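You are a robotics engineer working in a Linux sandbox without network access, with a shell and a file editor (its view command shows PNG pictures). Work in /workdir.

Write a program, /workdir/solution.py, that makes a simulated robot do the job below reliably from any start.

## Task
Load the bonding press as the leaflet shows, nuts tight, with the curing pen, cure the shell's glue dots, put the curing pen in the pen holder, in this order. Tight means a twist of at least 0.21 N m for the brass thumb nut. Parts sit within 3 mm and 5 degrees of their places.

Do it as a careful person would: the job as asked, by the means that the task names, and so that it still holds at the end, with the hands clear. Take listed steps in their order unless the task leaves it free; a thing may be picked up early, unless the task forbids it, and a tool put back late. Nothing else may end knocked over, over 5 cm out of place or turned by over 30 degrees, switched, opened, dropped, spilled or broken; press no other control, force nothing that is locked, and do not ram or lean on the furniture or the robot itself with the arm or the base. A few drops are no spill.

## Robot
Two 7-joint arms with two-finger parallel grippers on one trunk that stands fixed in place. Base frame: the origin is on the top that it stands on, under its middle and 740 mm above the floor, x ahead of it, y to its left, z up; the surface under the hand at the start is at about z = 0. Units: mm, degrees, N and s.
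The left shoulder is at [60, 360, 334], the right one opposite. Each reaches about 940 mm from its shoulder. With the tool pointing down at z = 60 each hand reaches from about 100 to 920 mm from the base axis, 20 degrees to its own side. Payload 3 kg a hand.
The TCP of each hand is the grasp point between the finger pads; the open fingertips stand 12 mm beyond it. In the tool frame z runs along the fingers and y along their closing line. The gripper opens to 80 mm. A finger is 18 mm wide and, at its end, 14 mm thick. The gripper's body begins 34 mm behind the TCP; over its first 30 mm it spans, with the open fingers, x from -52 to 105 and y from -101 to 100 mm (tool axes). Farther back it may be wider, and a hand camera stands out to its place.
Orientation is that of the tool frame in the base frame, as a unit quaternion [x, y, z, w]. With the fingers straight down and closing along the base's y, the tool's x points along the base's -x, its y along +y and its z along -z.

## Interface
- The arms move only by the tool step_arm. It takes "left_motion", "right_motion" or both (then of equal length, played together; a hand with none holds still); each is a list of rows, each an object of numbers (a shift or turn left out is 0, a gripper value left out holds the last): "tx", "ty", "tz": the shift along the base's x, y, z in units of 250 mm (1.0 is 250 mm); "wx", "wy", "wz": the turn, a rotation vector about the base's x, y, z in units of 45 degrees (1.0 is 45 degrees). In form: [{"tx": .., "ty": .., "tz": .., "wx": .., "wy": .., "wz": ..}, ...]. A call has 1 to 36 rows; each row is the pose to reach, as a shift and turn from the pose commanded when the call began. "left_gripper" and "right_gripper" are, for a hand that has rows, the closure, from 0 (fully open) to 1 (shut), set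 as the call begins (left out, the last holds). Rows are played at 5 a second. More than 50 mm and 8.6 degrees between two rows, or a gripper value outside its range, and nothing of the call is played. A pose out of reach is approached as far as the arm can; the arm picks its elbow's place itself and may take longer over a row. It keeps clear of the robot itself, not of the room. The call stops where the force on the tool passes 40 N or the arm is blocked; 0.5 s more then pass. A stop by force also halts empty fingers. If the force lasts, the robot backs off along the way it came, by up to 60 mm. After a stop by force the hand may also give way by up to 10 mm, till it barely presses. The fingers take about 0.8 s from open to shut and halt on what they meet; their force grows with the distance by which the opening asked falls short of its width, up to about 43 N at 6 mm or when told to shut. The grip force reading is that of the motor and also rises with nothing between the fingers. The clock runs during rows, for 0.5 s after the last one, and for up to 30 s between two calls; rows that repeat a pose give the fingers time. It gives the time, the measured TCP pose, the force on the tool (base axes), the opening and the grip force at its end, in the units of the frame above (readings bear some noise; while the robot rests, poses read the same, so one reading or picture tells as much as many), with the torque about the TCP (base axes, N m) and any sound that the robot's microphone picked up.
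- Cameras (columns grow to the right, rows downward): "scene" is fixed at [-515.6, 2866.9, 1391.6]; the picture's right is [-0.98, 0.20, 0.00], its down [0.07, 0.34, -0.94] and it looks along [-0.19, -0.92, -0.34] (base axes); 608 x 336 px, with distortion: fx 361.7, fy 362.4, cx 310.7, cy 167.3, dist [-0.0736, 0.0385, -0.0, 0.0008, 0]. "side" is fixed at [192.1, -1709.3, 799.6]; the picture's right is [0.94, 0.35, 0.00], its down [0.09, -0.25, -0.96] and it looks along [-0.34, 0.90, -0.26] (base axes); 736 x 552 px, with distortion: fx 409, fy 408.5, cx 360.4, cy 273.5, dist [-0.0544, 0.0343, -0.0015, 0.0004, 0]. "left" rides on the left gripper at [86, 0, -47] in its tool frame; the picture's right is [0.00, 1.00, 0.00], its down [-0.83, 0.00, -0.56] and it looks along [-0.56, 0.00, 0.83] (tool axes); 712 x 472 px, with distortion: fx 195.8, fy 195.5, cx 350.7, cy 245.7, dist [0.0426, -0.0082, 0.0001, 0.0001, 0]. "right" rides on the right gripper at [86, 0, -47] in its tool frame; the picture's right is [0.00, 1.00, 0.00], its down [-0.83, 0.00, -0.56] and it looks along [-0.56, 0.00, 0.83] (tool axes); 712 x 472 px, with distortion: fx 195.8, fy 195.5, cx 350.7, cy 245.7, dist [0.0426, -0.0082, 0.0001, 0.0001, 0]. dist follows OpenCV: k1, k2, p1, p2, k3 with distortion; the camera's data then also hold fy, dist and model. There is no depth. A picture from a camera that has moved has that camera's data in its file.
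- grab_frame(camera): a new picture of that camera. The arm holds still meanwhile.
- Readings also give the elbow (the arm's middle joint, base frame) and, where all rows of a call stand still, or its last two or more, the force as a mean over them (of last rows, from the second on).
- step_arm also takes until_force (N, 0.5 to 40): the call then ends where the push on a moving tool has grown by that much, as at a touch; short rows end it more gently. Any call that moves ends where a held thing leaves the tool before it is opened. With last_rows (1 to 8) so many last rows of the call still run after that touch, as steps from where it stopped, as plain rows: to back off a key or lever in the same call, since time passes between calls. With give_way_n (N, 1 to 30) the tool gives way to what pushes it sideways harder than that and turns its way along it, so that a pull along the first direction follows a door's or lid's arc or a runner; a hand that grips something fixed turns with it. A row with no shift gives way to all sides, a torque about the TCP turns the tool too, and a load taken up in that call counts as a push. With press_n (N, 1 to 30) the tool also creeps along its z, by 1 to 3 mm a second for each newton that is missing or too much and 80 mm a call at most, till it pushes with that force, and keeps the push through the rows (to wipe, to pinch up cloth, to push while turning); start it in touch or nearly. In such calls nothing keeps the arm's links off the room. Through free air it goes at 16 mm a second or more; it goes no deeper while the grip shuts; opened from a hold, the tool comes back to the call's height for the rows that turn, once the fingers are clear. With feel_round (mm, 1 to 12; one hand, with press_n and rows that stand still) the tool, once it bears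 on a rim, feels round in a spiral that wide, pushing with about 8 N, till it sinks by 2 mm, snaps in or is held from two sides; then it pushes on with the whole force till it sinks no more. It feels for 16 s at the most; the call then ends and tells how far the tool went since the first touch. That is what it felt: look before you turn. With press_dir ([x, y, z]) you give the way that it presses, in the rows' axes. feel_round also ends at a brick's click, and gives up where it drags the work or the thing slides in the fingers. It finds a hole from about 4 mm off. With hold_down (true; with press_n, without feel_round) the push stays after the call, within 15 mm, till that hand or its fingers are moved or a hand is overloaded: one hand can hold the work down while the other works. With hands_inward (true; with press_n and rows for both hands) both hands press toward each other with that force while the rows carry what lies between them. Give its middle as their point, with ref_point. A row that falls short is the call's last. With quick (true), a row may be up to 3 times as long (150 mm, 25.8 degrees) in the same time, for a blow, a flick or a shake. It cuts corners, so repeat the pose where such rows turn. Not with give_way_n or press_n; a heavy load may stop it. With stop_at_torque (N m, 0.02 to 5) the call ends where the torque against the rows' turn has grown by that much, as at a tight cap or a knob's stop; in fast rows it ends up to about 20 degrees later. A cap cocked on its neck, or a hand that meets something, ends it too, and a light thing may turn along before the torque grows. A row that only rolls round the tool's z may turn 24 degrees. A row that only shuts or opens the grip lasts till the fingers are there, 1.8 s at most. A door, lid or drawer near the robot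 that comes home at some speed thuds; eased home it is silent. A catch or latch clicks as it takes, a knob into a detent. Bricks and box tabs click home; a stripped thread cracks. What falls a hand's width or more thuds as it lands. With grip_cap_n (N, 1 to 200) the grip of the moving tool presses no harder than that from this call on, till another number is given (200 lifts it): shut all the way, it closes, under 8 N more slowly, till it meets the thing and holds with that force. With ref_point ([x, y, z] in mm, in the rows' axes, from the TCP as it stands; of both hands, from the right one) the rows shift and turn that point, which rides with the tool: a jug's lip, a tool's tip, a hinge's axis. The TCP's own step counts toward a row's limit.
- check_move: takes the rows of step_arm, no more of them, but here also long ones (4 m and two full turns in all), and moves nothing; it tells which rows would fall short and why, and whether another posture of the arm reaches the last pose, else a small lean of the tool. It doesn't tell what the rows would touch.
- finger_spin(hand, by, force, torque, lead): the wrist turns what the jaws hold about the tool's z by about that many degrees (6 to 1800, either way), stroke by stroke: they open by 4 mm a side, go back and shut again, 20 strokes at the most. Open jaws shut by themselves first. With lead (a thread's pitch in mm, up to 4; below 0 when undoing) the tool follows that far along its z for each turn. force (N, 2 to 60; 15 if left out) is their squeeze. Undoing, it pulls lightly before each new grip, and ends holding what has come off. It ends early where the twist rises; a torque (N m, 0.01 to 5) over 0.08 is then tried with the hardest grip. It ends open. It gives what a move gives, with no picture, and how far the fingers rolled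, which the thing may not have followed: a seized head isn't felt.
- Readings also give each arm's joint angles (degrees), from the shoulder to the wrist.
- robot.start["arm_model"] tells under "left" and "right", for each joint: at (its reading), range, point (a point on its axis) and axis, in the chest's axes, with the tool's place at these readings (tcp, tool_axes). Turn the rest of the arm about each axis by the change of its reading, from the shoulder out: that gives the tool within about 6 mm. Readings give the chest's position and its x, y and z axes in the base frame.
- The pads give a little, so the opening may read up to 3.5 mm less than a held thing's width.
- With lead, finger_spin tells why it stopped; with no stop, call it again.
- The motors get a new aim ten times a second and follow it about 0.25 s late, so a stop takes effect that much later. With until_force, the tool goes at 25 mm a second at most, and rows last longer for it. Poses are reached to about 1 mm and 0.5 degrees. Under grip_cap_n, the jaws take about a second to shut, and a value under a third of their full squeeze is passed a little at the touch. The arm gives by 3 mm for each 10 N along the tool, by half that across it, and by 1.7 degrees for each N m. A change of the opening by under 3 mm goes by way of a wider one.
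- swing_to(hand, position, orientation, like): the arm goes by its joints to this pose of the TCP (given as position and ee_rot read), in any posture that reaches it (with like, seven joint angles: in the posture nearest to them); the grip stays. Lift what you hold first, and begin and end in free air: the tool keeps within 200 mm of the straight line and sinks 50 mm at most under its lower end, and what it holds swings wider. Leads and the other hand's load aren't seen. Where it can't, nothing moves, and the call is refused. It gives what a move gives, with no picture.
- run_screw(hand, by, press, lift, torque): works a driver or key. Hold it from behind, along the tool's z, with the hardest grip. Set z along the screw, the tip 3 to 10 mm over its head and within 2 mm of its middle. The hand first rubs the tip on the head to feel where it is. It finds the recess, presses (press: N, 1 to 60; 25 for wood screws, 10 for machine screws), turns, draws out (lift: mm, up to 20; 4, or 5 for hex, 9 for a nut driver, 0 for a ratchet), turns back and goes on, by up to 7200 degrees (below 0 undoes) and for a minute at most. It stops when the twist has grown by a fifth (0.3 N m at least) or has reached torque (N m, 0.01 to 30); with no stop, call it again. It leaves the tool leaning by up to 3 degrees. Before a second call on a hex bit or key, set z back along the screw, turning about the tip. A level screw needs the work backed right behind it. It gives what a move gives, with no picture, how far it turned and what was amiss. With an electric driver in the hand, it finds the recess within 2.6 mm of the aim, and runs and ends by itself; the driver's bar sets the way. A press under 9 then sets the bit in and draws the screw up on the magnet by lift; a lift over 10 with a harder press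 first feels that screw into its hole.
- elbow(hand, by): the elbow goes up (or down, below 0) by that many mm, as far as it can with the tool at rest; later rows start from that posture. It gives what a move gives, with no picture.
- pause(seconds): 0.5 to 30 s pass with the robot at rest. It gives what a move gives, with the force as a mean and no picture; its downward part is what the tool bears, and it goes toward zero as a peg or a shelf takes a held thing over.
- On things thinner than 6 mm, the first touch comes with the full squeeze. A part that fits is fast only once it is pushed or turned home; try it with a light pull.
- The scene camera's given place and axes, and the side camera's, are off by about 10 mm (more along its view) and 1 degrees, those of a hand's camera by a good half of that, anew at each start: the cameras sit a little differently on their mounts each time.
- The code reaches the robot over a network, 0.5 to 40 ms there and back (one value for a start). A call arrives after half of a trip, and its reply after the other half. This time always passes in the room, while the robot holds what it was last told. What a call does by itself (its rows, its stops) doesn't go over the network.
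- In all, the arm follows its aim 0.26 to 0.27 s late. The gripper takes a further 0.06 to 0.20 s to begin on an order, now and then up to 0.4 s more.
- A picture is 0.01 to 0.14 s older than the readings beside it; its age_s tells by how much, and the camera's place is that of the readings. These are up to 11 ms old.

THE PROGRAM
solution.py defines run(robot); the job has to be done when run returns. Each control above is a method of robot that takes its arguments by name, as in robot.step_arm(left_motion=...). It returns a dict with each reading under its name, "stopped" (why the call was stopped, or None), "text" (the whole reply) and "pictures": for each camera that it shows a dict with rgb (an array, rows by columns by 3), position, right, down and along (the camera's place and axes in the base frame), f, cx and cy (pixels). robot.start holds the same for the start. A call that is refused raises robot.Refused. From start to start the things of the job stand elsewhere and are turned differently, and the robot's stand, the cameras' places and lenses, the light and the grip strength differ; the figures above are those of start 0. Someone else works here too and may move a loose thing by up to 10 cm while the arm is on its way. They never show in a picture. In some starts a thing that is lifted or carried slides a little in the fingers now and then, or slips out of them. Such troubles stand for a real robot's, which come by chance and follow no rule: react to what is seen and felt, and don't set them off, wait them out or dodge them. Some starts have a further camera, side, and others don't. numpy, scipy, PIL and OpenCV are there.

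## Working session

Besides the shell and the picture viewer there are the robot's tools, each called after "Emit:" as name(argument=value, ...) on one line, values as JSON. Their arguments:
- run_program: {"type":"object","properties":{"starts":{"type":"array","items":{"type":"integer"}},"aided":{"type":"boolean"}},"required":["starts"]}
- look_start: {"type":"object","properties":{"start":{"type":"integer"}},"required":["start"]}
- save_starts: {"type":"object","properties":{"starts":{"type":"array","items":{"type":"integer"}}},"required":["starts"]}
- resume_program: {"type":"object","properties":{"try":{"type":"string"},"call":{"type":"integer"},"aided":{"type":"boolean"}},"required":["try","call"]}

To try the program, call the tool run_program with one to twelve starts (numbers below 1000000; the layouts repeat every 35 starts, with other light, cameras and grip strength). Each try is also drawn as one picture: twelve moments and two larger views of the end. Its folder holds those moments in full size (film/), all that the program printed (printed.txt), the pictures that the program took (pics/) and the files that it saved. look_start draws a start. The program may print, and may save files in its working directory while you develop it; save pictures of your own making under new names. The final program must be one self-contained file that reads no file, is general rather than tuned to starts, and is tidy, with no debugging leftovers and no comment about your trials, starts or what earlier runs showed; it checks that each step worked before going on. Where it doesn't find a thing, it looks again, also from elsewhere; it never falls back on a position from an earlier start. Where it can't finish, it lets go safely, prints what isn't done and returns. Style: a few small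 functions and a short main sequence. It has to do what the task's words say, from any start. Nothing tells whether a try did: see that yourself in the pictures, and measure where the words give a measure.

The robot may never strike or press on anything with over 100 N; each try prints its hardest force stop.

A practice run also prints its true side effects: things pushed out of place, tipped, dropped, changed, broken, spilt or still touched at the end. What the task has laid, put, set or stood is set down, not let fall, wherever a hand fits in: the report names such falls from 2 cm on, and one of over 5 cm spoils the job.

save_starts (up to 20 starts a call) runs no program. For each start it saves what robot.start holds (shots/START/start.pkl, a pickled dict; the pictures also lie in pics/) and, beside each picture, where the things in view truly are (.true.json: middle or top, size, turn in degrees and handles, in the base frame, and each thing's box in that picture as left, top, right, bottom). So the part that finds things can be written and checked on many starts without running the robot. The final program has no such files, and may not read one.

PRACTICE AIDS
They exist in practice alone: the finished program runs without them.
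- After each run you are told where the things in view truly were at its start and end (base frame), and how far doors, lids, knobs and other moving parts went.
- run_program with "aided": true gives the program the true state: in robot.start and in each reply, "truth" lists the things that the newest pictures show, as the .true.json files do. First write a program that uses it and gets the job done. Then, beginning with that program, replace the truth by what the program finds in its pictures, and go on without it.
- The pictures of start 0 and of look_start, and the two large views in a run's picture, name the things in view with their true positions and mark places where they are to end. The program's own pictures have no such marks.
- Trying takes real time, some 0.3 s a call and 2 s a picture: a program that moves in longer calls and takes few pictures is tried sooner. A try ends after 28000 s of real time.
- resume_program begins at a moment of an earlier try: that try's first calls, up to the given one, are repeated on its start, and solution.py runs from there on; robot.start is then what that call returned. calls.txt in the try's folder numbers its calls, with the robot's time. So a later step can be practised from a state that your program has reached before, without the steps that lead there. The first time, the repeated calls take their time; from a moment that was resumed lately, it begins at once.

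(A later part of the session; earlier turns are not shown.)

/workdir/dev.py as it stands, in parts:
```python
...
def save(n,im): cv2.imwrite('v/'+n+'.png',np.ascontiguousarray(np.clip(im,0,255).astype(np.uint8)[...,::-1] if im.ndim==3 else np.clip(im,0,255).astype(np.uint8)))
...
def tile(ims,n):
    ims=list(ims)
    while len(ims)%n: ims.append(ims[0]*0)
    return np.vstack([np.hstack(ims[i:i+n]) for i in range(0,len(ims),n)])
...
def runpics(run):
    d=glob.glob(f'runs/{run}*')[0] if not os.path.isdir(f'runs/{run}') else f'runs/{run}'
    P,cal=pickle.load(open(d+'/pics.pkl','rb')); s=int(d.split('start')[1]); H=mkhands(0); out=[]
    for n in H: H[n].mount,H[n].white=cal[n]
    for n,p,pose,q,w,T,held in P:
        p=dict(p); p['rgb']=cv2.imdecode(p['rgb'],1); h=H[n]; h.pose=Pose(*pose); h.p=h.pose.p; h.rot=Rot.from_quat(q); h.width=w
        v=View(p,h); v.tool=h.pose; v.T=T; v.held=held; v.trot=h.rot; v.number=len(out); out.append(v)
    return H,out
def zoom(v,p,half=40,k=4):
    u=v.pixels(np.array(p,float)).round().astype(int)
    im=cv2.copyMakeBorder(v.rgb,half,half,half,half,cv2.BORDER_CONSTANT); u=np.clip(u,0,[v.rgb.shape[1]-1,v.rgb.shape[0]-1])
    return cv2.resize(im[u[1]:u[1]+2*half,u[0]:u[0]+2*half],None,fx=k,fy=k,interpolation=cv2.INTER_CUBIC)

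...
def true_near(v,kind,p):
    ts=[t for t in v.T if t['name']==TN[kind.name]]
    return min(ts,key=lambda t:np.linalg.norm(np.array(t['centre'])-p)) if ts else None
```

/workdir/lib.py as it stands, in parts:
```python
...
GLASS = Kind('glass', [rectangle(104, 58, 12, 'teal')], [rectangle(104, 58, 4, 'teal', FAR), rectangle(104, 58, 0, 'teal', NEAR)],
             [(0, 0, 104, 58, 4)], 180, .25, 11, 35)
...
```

View /workdir/v/a.png

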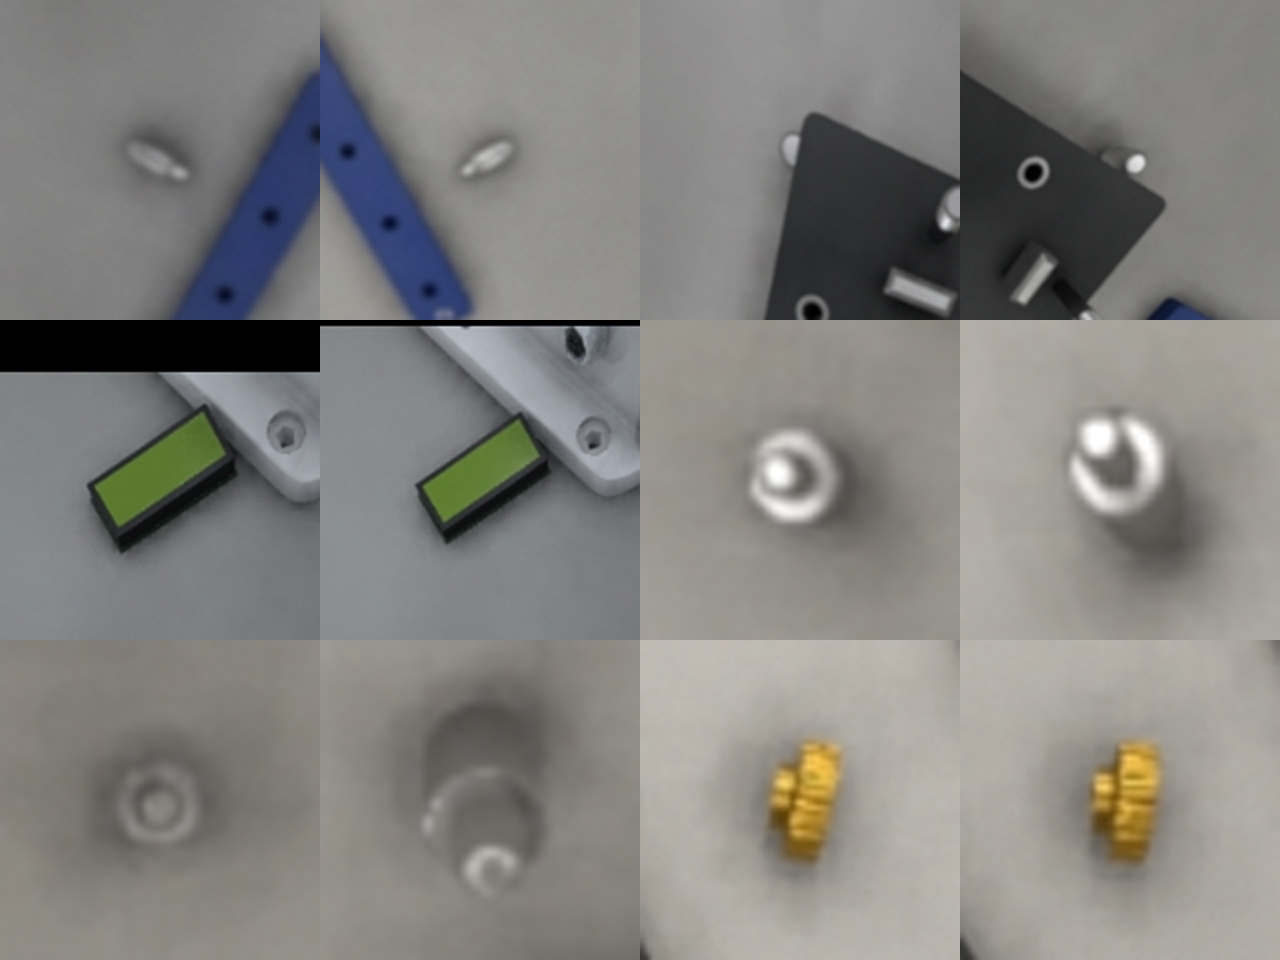

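```bash
cd /workdir; ./lg 029_start5 "load locating" 170 | tail -n +75 | grep -v "^ *[0-9]* *-> \[\] *$" | head -24; python -u - <<E
from dev import *
H,V=runpics('029_start11')
for v in V[44:64]:
    t=true_near(v,GLASS,np.zeros(3)); print(v.number,t and (t['centre'],t['yaw'],t['tilt']),end='; ')
E
```

```text
  392      -> [<pin [375.2  97.5   0. ] s0.51 m0.88>] 
  392      -> [<pin [371.9  96.3   0. ] y-22.3 s0.49 m2.14>] 
  403    !! recheck the pin is not where it was
  403   !! take the pin is not where it was
  403  !! load the pin is not where it was
  403 load pin
  403  choose <pin [371.9  96.3   0. ] y-17.4 s0.55 m0.00> [<pin [311.3  85.9  54. ]>] [ ]
  403   -> [r w30 (381.4,93.3,16.2 y-17 l40)->(320.5,85.9,79.5 y-180 l-50)] 
  407    ->  <pin [371.9  96.3   0. ] y-19.2 s0.55 m0.00>TRUE[372.0, 96.0, 7.0] y75.0 t90 z[-1.0, 16.0]
  420   ->  width 12.9
  428    ->  #53 w12.9 held [-2.3  0.  18.9] centre [311.8  85.8 109.2] TRUE[311.0, 14.0, 70.0] y-82.0 t0 z[54.0, 85.0]
  435   STOP r (320.3,86.3,80.2 y-179 l-50) F [0.5, 0.5, 0.4] 7 :  
  435   -> True (320.3,86.3,80.2 y-179 l-50) F[0.5, 0.5, 0.4]
  439   -> <pin [313.6  85.4  54. ] s0.40 m0.00> off [ 2.2 -0.5  0. ] TRUE[311.0, 86.0, 70.0] y-14.0 t0 z[54.0, 85.0]
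  452   -> <pin [311.2  86.1  54. ] s1.00 m0.00> off [-0.2  0.2  0. ] TRUE[311.0, 86.0, 70.0] y-14.0 t0 z[54.0, 85.0]
  452 load shell
  452  choose <shell [364.6 336.3   0. ] y67.9 s0.79 m0.77> [<shell [274.9  49.8  64. ] y90.0>] [ ]
  452   -> [r w66 (364.6,336.3,16.0 y68 l0)->(274.9,49.8,80.0 y90 l-0)] 
  455    ->  <shell [364.9 336.3   0. ] y68.0 s0.79 m0.77>TRUE[365.0, 337.0, 7.0] y68.0 t0 z[0.0, 13.0]
  467   ->  width 57.2
  470    ->  #59 w57.2 held [ 0.2  0.  16.1] centre [274.3  48.7 115.2] TRUE[274.0, 49.0, 115.0] y90.0 t0 z[108.0, 122.0]
  478   STOP r (276.0,50.2,80.5 y90 l0) F [-0.2, -0.3, 0.3] 13 :  
  478   -> True (276.0,50.2,80.5 y90 l0) F[-0.2, -0.3, 0.3]
  481   -> <shell [276.   50.1  64. ] y90.0 s0.72 m0.00> off [1.1 0.2 0. ] TRUE[276.0, 50.0, 71.0] y90.0 t0 z[64.0, 77.0]
44 ([436.0, 228.0, 12.0], -72.0, 12); 45 ([403.0, 164.0, 2.0], -73.0, 0); 46 ([403.0, 164.0, 2.0], -73.0, 0); 47 ([403.0, 164.0, 2.0], -73.0, 0); 48 ([403.0, 164.0, 2.0], -73.0, 0); 49 ([403.0, 164.0, 2.0], -73.0, 0); 50 ([403.0, 164.0, 2.0], -73.0, 0); 51 ([378.0, 111.0, 2.0], -72.0, 180); 52 ([378.0, 111.0, 2.0], -72.0, 180); 53 ([378.0, 111.0, 2.0], -72.0, 180); 54 ([384.0, 57.0, 2.0], -72.0, 180); 55 ([387.0, 35.0, 2.0], -72.0, 180); 56 ([387.0, 35.0, 2.0], -72.0, 180); 57 ([387.0, 35.0, 2.0], -72.0, 180); 58 ([387.0, 35.0, 2.0], -72.0, 180); 59 ([387.0, 35.0, 2.0], -72.0, 180); 60 ([387.0, 35.0, 2.0], -72.0, 180); 61 ([387.0, 35.0, 2.0], -72.0, 180); 62 ([387.0, 35.0, 2.0], -72.0, 180); 63 ([226.0, 0.0, 112.0], -90.0, 180); 
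```

```bash
cd /workdir; python -u - <<E
from dev import *
H,V=runpics('029_start11')
ims=[]
for k in (48,49,50,60,61,62):
    v=V[k]; t=true_near(v,GLASS,np.zeros(3)); ims.append(zoom(v,t['centre'],75,3))
save('a',tile(ims,3))
E
ls v | head -50; ls start0/pics
```

```text
a.png
b.png
c.png
000_left.json
000_left.png
000_right.json
000_right.png
000_scene.json
000_scene.png
000_side.json
000_side.png
```

```bash
cd /workdir && ls && wc -l src/*.py && cat src/p1_core.py src/p2_vision.py 2>/dev/null || ls src
```

```text
V0.pkl
base.py
cache
cal.pkl
cam.py
corr_r0.npy
dev.py
ed.py
h_collect.py
h_drop.py
h_log.py
h_probe.py
h_t.py
lg
lib.py
mk.py
mont.py
old
pics
res.py
runs
shots
solution.py
src
src_bak1
src_bak2
start0
t_hold.py
t_inhand.py
t_ly.py
t_ly2.py
t_ly3.py
t_pin.py
t_pin2.py
t_pin3.py
t_pin4.py
t_pin5.py
t_sv.out
t_sv.py
tab.py
v
  267 src/p1_core.py
  240 src/p2_vision.py
  247 src/p3_things.py
  201 src/p4_plan.py
  382 src/p5_work.py
  146 src/p6_job.py
 1483 total
"""Loads the bonding press, tightens its nuts, cures the glue dots and puts the curing pen back.

Lengths are in mm and angles in degrees, in the base frame unless a name says otherwise.
"""
from collections import Counter, namedtuple
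from contextlib import suppress
from copy import copy
from dataclasses import dataclass, replace
from functools import lru_cache
from itertools import product

import cv2
import numpy as np
from scipy.ndimage import map_coordinates
from scipy.optimize import least_squares
from scipy.spatial.transform import Rotation as Rot

UP = np.array([0., 0., 1.])
CAMERA = np.array([86., 0., -47.])  # a hand camera's place in its tool frame
HIGH = 315.  # a fingertip height that clears everything on the bench

# Where the hands take pictures of the bench: bearing and distance from the arm's base, and lean.
STATIONS = (45, 330, 20), (18, 480, 15), (0, 330, 20), (-14, 480, 15), (-45, 520, 15), (-40, 330, 20), (-80, 300, 20)
OTHER_STATIONS = (60, 300, 25), (30, 400, 10), (5, 500, 5), (-20, 270, 30), (-30, 470, 5), (-60, 400, 15), (-70, 260, 30)


class Trouble(Exception):
    """A step that did not work, and may be tried again."""


class GiveUp(Exception):
    """The job can't be finished."""


# ---------------------------------------------------------------- geometry

def wrap(angle, period=360.):
    return (angle + period / 2) % period - period / 2


def turn(yaw):
    return Rot.from_euler('z', yaw, degrees=True)


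def heading(yaw):
    return np.array([np.cos(np.radians(yaw)), np.sin(np.radians(yaw)), 0.])


def bearing(vector):
    return np.degrees(np.arctan2(vector[1], vector[0]))


def gap(a, b):
    """Distance between two points, seen from above."""
    return float(np.hypot(a[0] - b[0], a[1] - b[1]))


def at_height(p, z):
    return np.array([p[0], p[1], z], float)


class Pose(namedtuple('Pose', 'p yaw lean')):
    """A hand's pose with level jaws. At yaw 0 its camera is on the robot's side; lean raises the camera."""

    @property
    def rot(self):
        return Rot.from_euler('yz', [180 + self.lean, self.yaw], degrees=True)

    def shifted(self, by):
        return self._replace(p=self.p + by)

    def at_height(self, z):
        return self._replace(p=at_height(self.p, z))


# ---------------------------------------------------------------- the hands

class Hand:
    """One arm with its gripper and camera."""

    def __init__(self, robot, name):
        self.robot, self.name = robot, name
        self.side = 1 if name == 'left' else -1
        self.base = at_height(robot.start['arm_model'][name]['point'][0], robot.start['chest position'][2])
        self.mount = np.zeros(6)  # how the camera sits off its given place, in its own axes
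        self.white = None  # the bench's colour in this camera
        self.held = None  # what it carries, in the tool frame
        self.grip = None  # how that was taken, and what for
        self.parked = False
        self.read(robot.start)
        self.home = self.joints

    def read(self, reply):
        self.reply = reply
        self.p = np.array(reply[self.name + '_position'], float)
        self.rot = Rot.from_quat(reply[self.name + '_ee_rot'])
        self.width = reply[self.name + '_grip_width']
        self.joints = list(reply[self.name + '_joint angles'])
        self.stopped = reply['stopped']
        yaw = bearing(self.rot.apply([0, 1, 0])) - 90
        finger = self.rot.apply(UP)
        self.pose = Pose(self.p, yaw, np.degrees(np.arctan2(-finger @ heading(yaw), -finger[2])))

    def polar(self, pose):
        """Bearing, distance, height, wrist roll and lean of a pose, about this arm's own base."""
        azimuth = bearing(pose.p - self.base)
        return np.array([azimuth, gap(pose.p, self.base), pose.p[2],
                         wrap(pose.yaw - azimuth + 45 * self.side), pose.lean])

    def unpolar(self, azimuth, radius, z, roll, lean):
        return Pose(at_height(self.base + radius * heading(azimuth), z), azimuth + roll - 45 * self.side, lean)

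    def slack(self, pose):
        """How far the arm stays from being folded up, stretched or out of wrist roll; below 0 it can't."""
        finger = pose.rot.apply(UP)
        wrist = pose.p - 207 * finger - self.base
        outward = at_height(wrist, 0) - (at_height(wrist, 0) @ finger) * finger
        span = np.linalg.norm(wrist - 88 * outward / np.linalg.norm(outward))
        return min(span - 228, 700 - span, np.hypot(*wrist[:2]) - 200, 2 * (150 - abs(self.polar(pose)[3])))

    def arc(self, start, end):
        """Poses along an arc about the arm's base, pushed outward where the arm would fold up."""
        a, b = self.polar(start), self.polar(end)
        length = np.hypot(np.radians(b[0] - a[0]) * max(a[1], b[1]), np.linalg.norm((b - a)[1:3]))
        count = int(max(length / 40, np.hypot(abs(b[0] - a[0] + b[3] - a[3]), b[4] - a[4]) / 7.5)) + 1
        poses = []
        for k in range(1, count):
            step = a + (b - a) * k / count
            while step[1] < 400 and abs(step[3]) < 150 and self.slack(self.unpolar(*step)) < 0:
                step[1] += 5
            poses.append(self.unpolar(*step))
        return poses + [end]

    def rows(self, poses):
        keys = 'tx', 'ty', 'tz', 'wx', 'wy', 'wz'
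        return [dict(zip(keys, map(float, [*(pose.p - self.p) / 250,
                                           *(pose.rot * self.rot.inv()).as_rotvec(degrees=True) / 45])))
                for pose in poses]

    def call(self, control, **arguments):
        try:
            self.read(control(**arguments))
        except self.robot.Refused as refusal:
            raise Trouble(f'the robot refused a move: {refusal}') from refusal

    def step(self, rows, opening=None, **options):
        if opening is not None:
            options[self.name + '_gripper'] = float(np.clip(1 - opening / 80, 0, 1))
        self.call(self.robot.step_arm, **{self.name + '_motion': rows}, **options)

    def follow(self, poses, speed=42, rest=0, opening=None, **options):
        """Moves through the poses, by at most `speed` mm a row; False where something stopped it."""
        path, last = [], self.pose
        for pose in poses:
            yaw, lean = wrap(pose.yaw - last.yaw), pose.lean - last.lean
            count = int(max(np.linalg.norm(pose.p - last.p) / speed, np.hypot(yaw, lean) / 7.8)) + 1
            path += [Pose(last.p + (pose.p - last.p) * k, last.yaw + yaw * k, last.lean + lean * k)
                     for k in np.arange(1, count + 1) / count]
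            last = pose
        path += [last] * rest
        while path:
            count = min(len(path), 36)
            while sum(abs(wrap(b.yaw - a.yaw)) for a, b in zip(path, path[1:count])) > 150:
                count -= 1
            self.step(self.rows(path[:count]), opening, **options)
            if self.stopped:
                return False
            path = path[count:]
            if path and np.linalg.norm(path[0].p - self.p) > 48:
                return self.follow(path, speed, 0, opening, **options)
        return True

    def error(self, pose):
        return max(np.linalg.norm(pose.p - self.p), 2 * np.degrees((pose.rot * self.rot.inv()).magnitude()))

    def settle(self, pose, within=.5):
        """Corrects the small error that a move leaves."""
        for _ in range(4):
            if self.error(pose) < within or not self.follow([pose], speed=15, rest=1):
                break
        return self.error(pose) < within + 1.5

    def unwind(self):
        """Rolls the wrist back toward the middle of its range."""
        by = -self.side * (self.joints[6] + 45)
        self.follow([self.pose._replace(yaw=self.pose.yaw + by * k) for k in (.5, 1)])

    def swing_to(self, pose):
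        self.call(self.robot.swing_to, hand=self.name, position=pose.p.tolist(), orientation=pose.rot.as_quat().tolist(), like=self.home)

    def set_opening(self, opening, **options):
        self.step([{}] * (2 + int(abs(opening - self.width) / 25)), opening, **options)

    def look(self):
        return View(self.robot.grab_frame(camera=self.name)['pictures'][self.name], self)


class View:
    """A hand camera's picture, with the way between its pixels and the room."""

    def __init__(self, picture, hand):
        self.picture, self.hand, self.pose = picture, hand, hand.pose
        self.rgb = picture['rgb'].astype(np.float32)
        self.given = np.array([picture['right'], picture['down'], picture['along']]).T
        self.lens = hand.p + hand.rot.apply(CAMERA)
        self.maps = {}
        height, width = self.rgb.shape[:2]
        self.open = np.zeros((height, width), bool)  # off the picture's rim and clear of the hand's own fingers
        self.open[3:int(.64 * height), 3:-3] = True
        self.open[3:int(.9 * height), abs(np.arange(width) - picture['cx']) < .9 * hand.width] = True

    def without(self, mask):
        """The view with a part of it painted over in the colours round that part."""
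        view, kept = copy(self), np.float32(~mask)
        paint = cv2.blur(self.rgb * kept[..., None], (25, 25)) / (cv2.blur(kept, (25, 25))[..., None] + 1e-6)
        view.rgb, view.open, view.maps = np.where(mask[..., None], paint, self.rgb), self.open & ~mask, {}
        return view

    @property
    def eye(self):
        return self.lens + self.given @ self.hand.mount[:3]

    @property
    def axes(self):
        return self.given @ cv2.Rodrigues(np.radians(self.hand.mount[3:]))[0]

    def distort(self, x, y):
        k1, k2, p1, p2 = self.picture.get('dist', [0] * 4)[:4]
        r = x * x + y * y
        gain = 1 + (k1 + k2 * r) * r
        return x * gain + 2 * p1 * x * y + p2 * (r + 2 * x * x), y * gain + 2 * p2 * x * y + p1 * (r + 2 * y * y)

    def pixels(self, points):
        x, y, z = np.tensordot(self.axes, points - self.eye, (0, -1))
        depth = np.maximum(z, np.sqrt(x * x + y * y) / 2.4 + 1e-6)
        x, y = self.distort(x / depth, y / depth)
        p = self.picture
        return np.stack([p['cx'] + p['f'] * x, p['cy'] + p.get('fy', p['f']) * y], -1)

    def rays(self, pixels):
        p, pixels = self.picture, np.asarray(pixels, float)
        x, y = u, v = (pixels[..., 0] - p['cx']) / p['f'], (pixels[..., 1] - p['cy']) / p.get('fy', p['f'])
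        for _ in range(8):
            a, b = self.distort(x, y)
            x, y = x + u - a, y + v - b
        return np.stack([x, y, np.ones_like(x)], -1) @ self.axes.T

    def on_plane(self, pixels, z):
        rays = self.rays(pixels)
        return self.eye + rays * ((z - self.eye[2]) / np.minimum(rays[..., 2], -1e-3))[..., None]

    def holds(self, pixels):
        u, v = np.moveaxis(pixels, -1, 0).astype(int)
        return self.open[v.clip(0, self.open.shape[0] - 1), u.clip(0, self.open.shape[1] - 1)]

    def sees(self, points):
        return self.holds(self.pixels(points))

    def remoteness(self, points):
        """Low for what the camera sees from near and from above."""
        return np.sqrt((points - self.eye) ** 2 @ [2.2, 2.2, 1])

    def sample(self, image, points):
        pixels = self.pixels(points).astype(np.float32)
        if pixels.ndim == 3:
            return cv2.remap(image, pixels, None, cv2.INTER_LINEAR, borderMode=cv2.BORDER_REPLICATE)
        return map_coordinates(image, pixels.T[::-1], order=1, mode='nearest')
# ---------------------------------------------------------------- seeing

# A colour's range of hue and its usual strength, against the bench taken as white.
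COLOURS = {'amber': (0, 35, .4), 'brass': (30, 60, .4), 'green': (62, 115, .4), 'teal': (115, 225, .1),
           'blue': (200, 240, .25), 'purple': (238, 290, .25)}


def channel(view, name):
    """How strongly each pixel shows a colour, about 1 for the real thing; the other names give brightness."""
    if name not in view.maps:
        rgb = view.rgb / view.hand.white.astype(np.float32)
        if name in COLOURS:
            low, high, usual = COLOURS[name]
            rgb = cv2.GaussianBlur(rgb, (0, 0), .6)
            hue, saturation, value = cv2.split(cv2.cvtColor(rgb, cv2.COLOR_RGB2HSV))
            off = abs(wrap(hue - (low + high) / 2))
            strength = np.maximum(rgb @ np.float32([-.69, 1, -.31]), 0) if name == 'teal' else saturation * value
            view.maps[name] = strength / usual * np.clip(((high - low) / 2 - off) / 8 + .5, 0, 1)
            if name == 'brass':  # its glare burns out red and green alike
                view.maps[name][(view.rgb[..., :2].min(-1) > 235) & (saturation > .12)] = 1.5
        elif name == 'shine':  # the same in the shade as in the light
            view.maps[name] = 5 * np.log(np.maximum(rgb @ np.float32([1, 1, 1]) / 3, .4))
        else:
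            view.maps[name] = (rgb @ np.float32([1, 1, 1]) / 3 - 1) * {'light': 2, 'dark': -2}[name]
    return view.maps[name]


def bench_colour(views):
    points = Chart((330, 0, 0), (250, 600), 15).points(0)
    return np.median(np.concatenate([view.sample(view.rgb, points)[view.sees(points)] for view in views]), 0)


# A model's edge: the channel is higher inside than outside, or just differs if it isn't `signed`. It shows
# where `facing` holds the cosine between its normal and the way to the camera.
Edge = namedtuple('Edge', 'points normals channel facing signed', defaults=[True])
ALL, FAR, NEAR, SIDE = (-2, 2), (-2, 0), (0, 2), (-.14, .14)


def circles(places, radius, z, colour, facing=ALL, sign=1):
    """Level circles. With sign -1 the channel is higher outside, with 0 on either side."""
    normals = np.array([heading(a) for a in np.arange(0, 360, 7.5 if facing == SIDE else 15 if radius > 6.5 else 22.5)])
    points = np.concatenate([at_height(place, z) + radius * normals for place in places])
    return Edge(points, (sign or 1) * np.tile(normals, (len(places), 1)), colour, facing, sign != 0)


def line(through, z, colour, facing=ALL, spacing=5.):
    """An edge through some points, with the inside on its right."""
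    points, normals = [], []
    for a, b in zip(through, through[1:]):
        count = int(gap(a, b) / spacing) + 1
        points += list(np.linspace(at_height(a, z), at_height(b, z), 2 * count + 1)[1::2])
        normals += [heading(bearing(np.subtract(b, a)) + 90)] * count
    return Edge(np.array(points), np.array(normals), colour, facing)


def corners(x, y):
    return [(a * x, b * y) for a, b in ((1, 1), (1, -1), (-1, -1), (-1, 1))]


def rectangle(length, width, z, colour, facing=ALL, middle=(0, 0)):
    return line(np.add((corners(length / 2, width / 2) * 2)[:5], middle), z, colour, facing)


def flanks(profile, z, colour):
    """The two sides of something that is as wide to the left of its x axis as to the right."""
    return [line(through, z, colour, ALL, 2.) for through in (profile, [(x, -y) for x, y in profile[::-1]])]


def band(x, radius, colour, signed=True):
    """An edge over the back of a cylinder that lies along x, with the inside toward -x."""
    points = [(x, radius * np.sin(a), radius * (1 + np.cos(a))) for a in np.linspace(-1.4, 1.4, 25)]
    return Edge(np.array(points), np.tile(heading(0), (25, 1)), colour, ALL, signed)


MIDDLE = [(0, 0)]
SHIFT, SLIDE, RISE, FREE = np.eye(6)[:2], np.eye(6)[[0, 1, 5]], np.eye(6)[2:3], np.eye(6)


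def showing(view, edges, p, rot):
    """The parts of the edges that a view can show."""
    shown = []
    for edge in edges:
        points = p + rot.apply(edge.points)
        toward = rot.inv().apply(view.eye - points)[:, :2]
        cosine = (toward * edge.normals[:, :2]).sum(1) / (np.linalg.norm(toward, axis=1) + 1e-6)
        keep = (cosine >= edge.facing[0]) & (cosine < edge.facing[1]) & view.sees(points)
        if keep.sum() > 1:
            shown.append(edge._replace(points=edge.points[keep], normals=edge.normals[keep]))
    return shown


def contrast(view, edges, places, turns, reach):
    """For each trial pose, the mean step of the picture across the edges."""
    steps = []
    for edge in edges:
        probes = np.concatenate([edge.points - reach * edge.normals, edge.points + reach * edge.normals])
        values = view.sample(channel(view, edge.channel), places[:, None] + probes @ turns.transpose(0, 2, 1))
        inside, outside = np.split(values, 2, axis=1)
        steps.append(np.tanh(inside - outside if edge.signed else abs(inside - outside)))
    return np.concatenate(steps, 1).mean(1)


def fit(edges, p, rot, views, moves=SLIDE, step=2.):
    """Moves a model, only in the ways listed (shift and turn, six numbers each), till its edges lie best
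    on those of the pictures. Gives the place, the turn and the contrast."""
    shown = [(view, part) for view in views if (part := showing(view, edges, p, rot))]
    if not shown:
        return p, rot, 0.
    lever = max(np.linalg.norm(edge.points[:, :2], axis=1).max() for edge in edges)
    trials = np.array(list(product([0, 1, -1, 2, -2][:5 if len(moves) < 4 else 3], repeat=len(moves)))) @ moves
    for _ in range(30):
        places = p + step * trials[:, :3]
        turns = Rot.from_rotvec(step / max(lever, 25) * trials[:, 3:]) * rot
        scores = np.mean([contrast(view, part, places, turns.as_matrix(), max(step, np.linalg.norm(p - view.eye) / 220))
                          for view, part in shown], 0)
        best = scores.argmax()
        p, rot = places[best], turns[best]
        if best == 0 or len(moves) < 4 and abs(trials[best]).max() < 1.5:
            step /= 2
        if step < .1:
            break
    return p, rot, scores[best]


def best_fit(edges, places, rots, views, moves, step=2.):
    return max((fit(edges, p, rot, views, moves, step) for p, rot in product(places, rots)), key=lambda result: result[2])


class Chart:
    """A level patch of the room, drawn from the views that look at each of its points most squarely."""

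    def __init__(self, centre, half, cell):
        self.cell, self.level = cell, centre[2]
        self.x, self.y = (centre[k] + cell * np.arange(-(half[k] // cell), half[k] // cell + 1) for k in (0, 1))
        self.sources = {}

    def points(self, z):
        x, y = np.meshgrid(self.x, self.y, indexing='ij')
        return np.stack([x, y, np.full_like(x, self.level + z, float)], -1)

    def draw(self, views, z, name, count=3, least=1, treat=lambda layer: layer):
        """The median of a channel over the best views at each point; 0 where too few see it."""
        key = z, *views
        if key not in self.sources:
            points = self.points(z)
            pixels = [view.pixels(points).astype(np.float32) for view in views]
            costs = np.array([np.where(view.holds(where), view.remoteness(points), np.inf)
                              for view, where in zip(views, pixels)], np.float32)
            order = np.argsort(costs, 0)[:5]
            seen = np.isfinite(np.take_along_axis(costs, order, 0))
            self.sources[key] = pixels, np.where(seen, order, order[:1]), seen.sum(0)
        pixels, order, seen = self.sources[key]
        layers = np.array([treat(cv2.remap(channel(view, name), where, None, cv2.INTER_LINEAR, borderMode=cv2.BORDER_REPLICATE))
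                           for view, where in zip(views, pixels)])
        return np.median(np.take_along_axis(layers, order[:count], 0), 0) * (seen >= least)

    def spots(self, views, z, sign, radius):
        """How much lighter (or darker) each point is than the circle round it, in the direction where that is least."""
        def treat(layer):
            layer = cv2.GaussianBlur(sign * layer, (0, 0), radius / 4.5 / self.cell)
            shifts = [np.round(heading(a)[:2] * radius / self.cell).astype(int) for a in range(0, 180, 30)]
            return layer - np.max([np.roll(layer, s, (0, 1)) + np.roll(layer, -s, (0, 1)) for s in shifts], 0) / 2
        return self.draw(views, z, 'shine', 5, 2, treat)

    def kernel(self, edge, yaw, reach):
        radius = int((np.linalg.norm(edge.points[:, :2], axis=1).max() + reach) / self.cell) + 2
        kernel = np.zeros((2 * radius + 1,) * 2, np.float32)
        for shift in np.array([-1, -.5, .5, 1]) * reach:
            cells = np.round(turn(yaw).apply(edge.points + shift * edge.normals)[:, :2] / self.cell).astype(int) + radius
            np.add.at(kernel, tuple(cells.T), -np.sign(shift) / 2 / len(cells))
        return cv2.GaussianBlur(kernel, (0, 0), .6)

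    def match(self, views, edges, yaws, reach=4.):
        """At each point, how well the worst of the edges matches at the best of the yaws, and that yaw."""
        images = [self.draw(views, float(edge.points[0, 2]), edge.channel) for edge in edges]
        images = [np.minimum(image, 1) if edge.channel in COLOURS else image for image, edge in zip(images, edges)]
        scores = np.array([np.min([cv2.filter2D(image, -1, self.kernel(edge, yaw, reach))
                                   for image, edge in zip(images, edges)], 0) for yaw in yaws])
        return scores.max(0), np.asarray(yaws)[scores.argmax(0)]

    def peaks(self, scores, yaws, count=1, apart=20):
        """The highest scores, each with its place and yaw."""
        scores, points, found = scores.copy(), self.points(0), []
        for _ in range(count):
            cell = np.unravel_index(scores.argmax(), scores.shape)
            found.append((float(scores[cell]), points[cell], float(yaws[cell])))
            scores[np.linalg.norm(points - points[cell], axis=-1) < apart] = -9
        return found


# ---------------------------------------------------------------- the press and the cameras' mounts

DECK = 64.  # the height of the press's deck
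HOLES = corners(36, 36.5)  # in the press's frame, whose x runs from stud to stud
STUDS = [(78, 0), (-78, 0)]
RING = [circles(MIDDLE, 6.25, DECK, 'light'), circles(MIDDLE, 4.25, DECK, 'light', sign=-1)]


def find_press(views):
    """The rough middle and yaw of the press's dark deck."""
    chart = Chart((330, 0, 0), (330, 660), 4)
    (score, p, yaw), = chart.peaks(*chart.match(views, [rectangle(188, 106, DECK, 'dark')], np.arange(0, 180, 6), 16))
    if score < .3:
        raise Trouble('the press is not in sight')
    return p, yaw


def ring_pixels(view, p, yaw):
    """The pixels at which a view shows the bright rings round the four pin holes, by the hole's number."""
    found = {}
    for k, hole in enumerate(HOLES):
        chart = Chart(p + turn(yaw).apply(at_height(hole, 0)), (27, 27), 1)
        (_, place, _), = chart.peaks(*chart.match([view], RING, [0], 1.5))
        place, _, score = fit(RING, place, turn(0), [view], SHIFT, 1.)
        if score > .3 and view.sees(place + UP * DECK):
            found[k] = view.pixels(place + UP * DECK)
    return found if len(found) > 2 else {}


def calibrate(views, p, yaw):
    """Fits the cameras' mounts and the press's place to the rings, as seen in the views."""
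    hands = list({view.hand: 0 for view in views})
    holes = np.array([at_height(hole, DECK) for hole in HOLES])

    def misses(x):
        for k, hand in enumerate(hands):
            hand.mount = x[3 + 6 * k:9 + 6 * k].copy()
        places = at_height(x, 0) + turn(x[2]).apply(holes)
        return np.concatenate([(view.pixels(places[list(rings)]) - list(rings.values())).ravel() for view, rings in seen]
                              + [hand.mount * np.repeat([.02, .2], 3) for hand in hands])

    x = np.concatenate([p[:2], [yaw]] + [hand.mount for hand in hands])
    for _ in range(2):
        seen = [(view, rings) for view in views if (rings := ring_pixels(view, at_height(x, 0), x[2]))]
        if any(sum(view.hand is hand for view, _ in seen) < 3 for hand in hands):
            raise Trouble("the press's pin holes are not in sight")
        for scale in (4, 1, .3):
            x = least_squares(misses, x, loss='cauchy', f_scale=scale).x
    calibrate.info = np.median(abs(misses(x))), np.mean(abs(misses(x)) > 1), len(seen), len(views)
    return at_height(x, 0), x[2]
```

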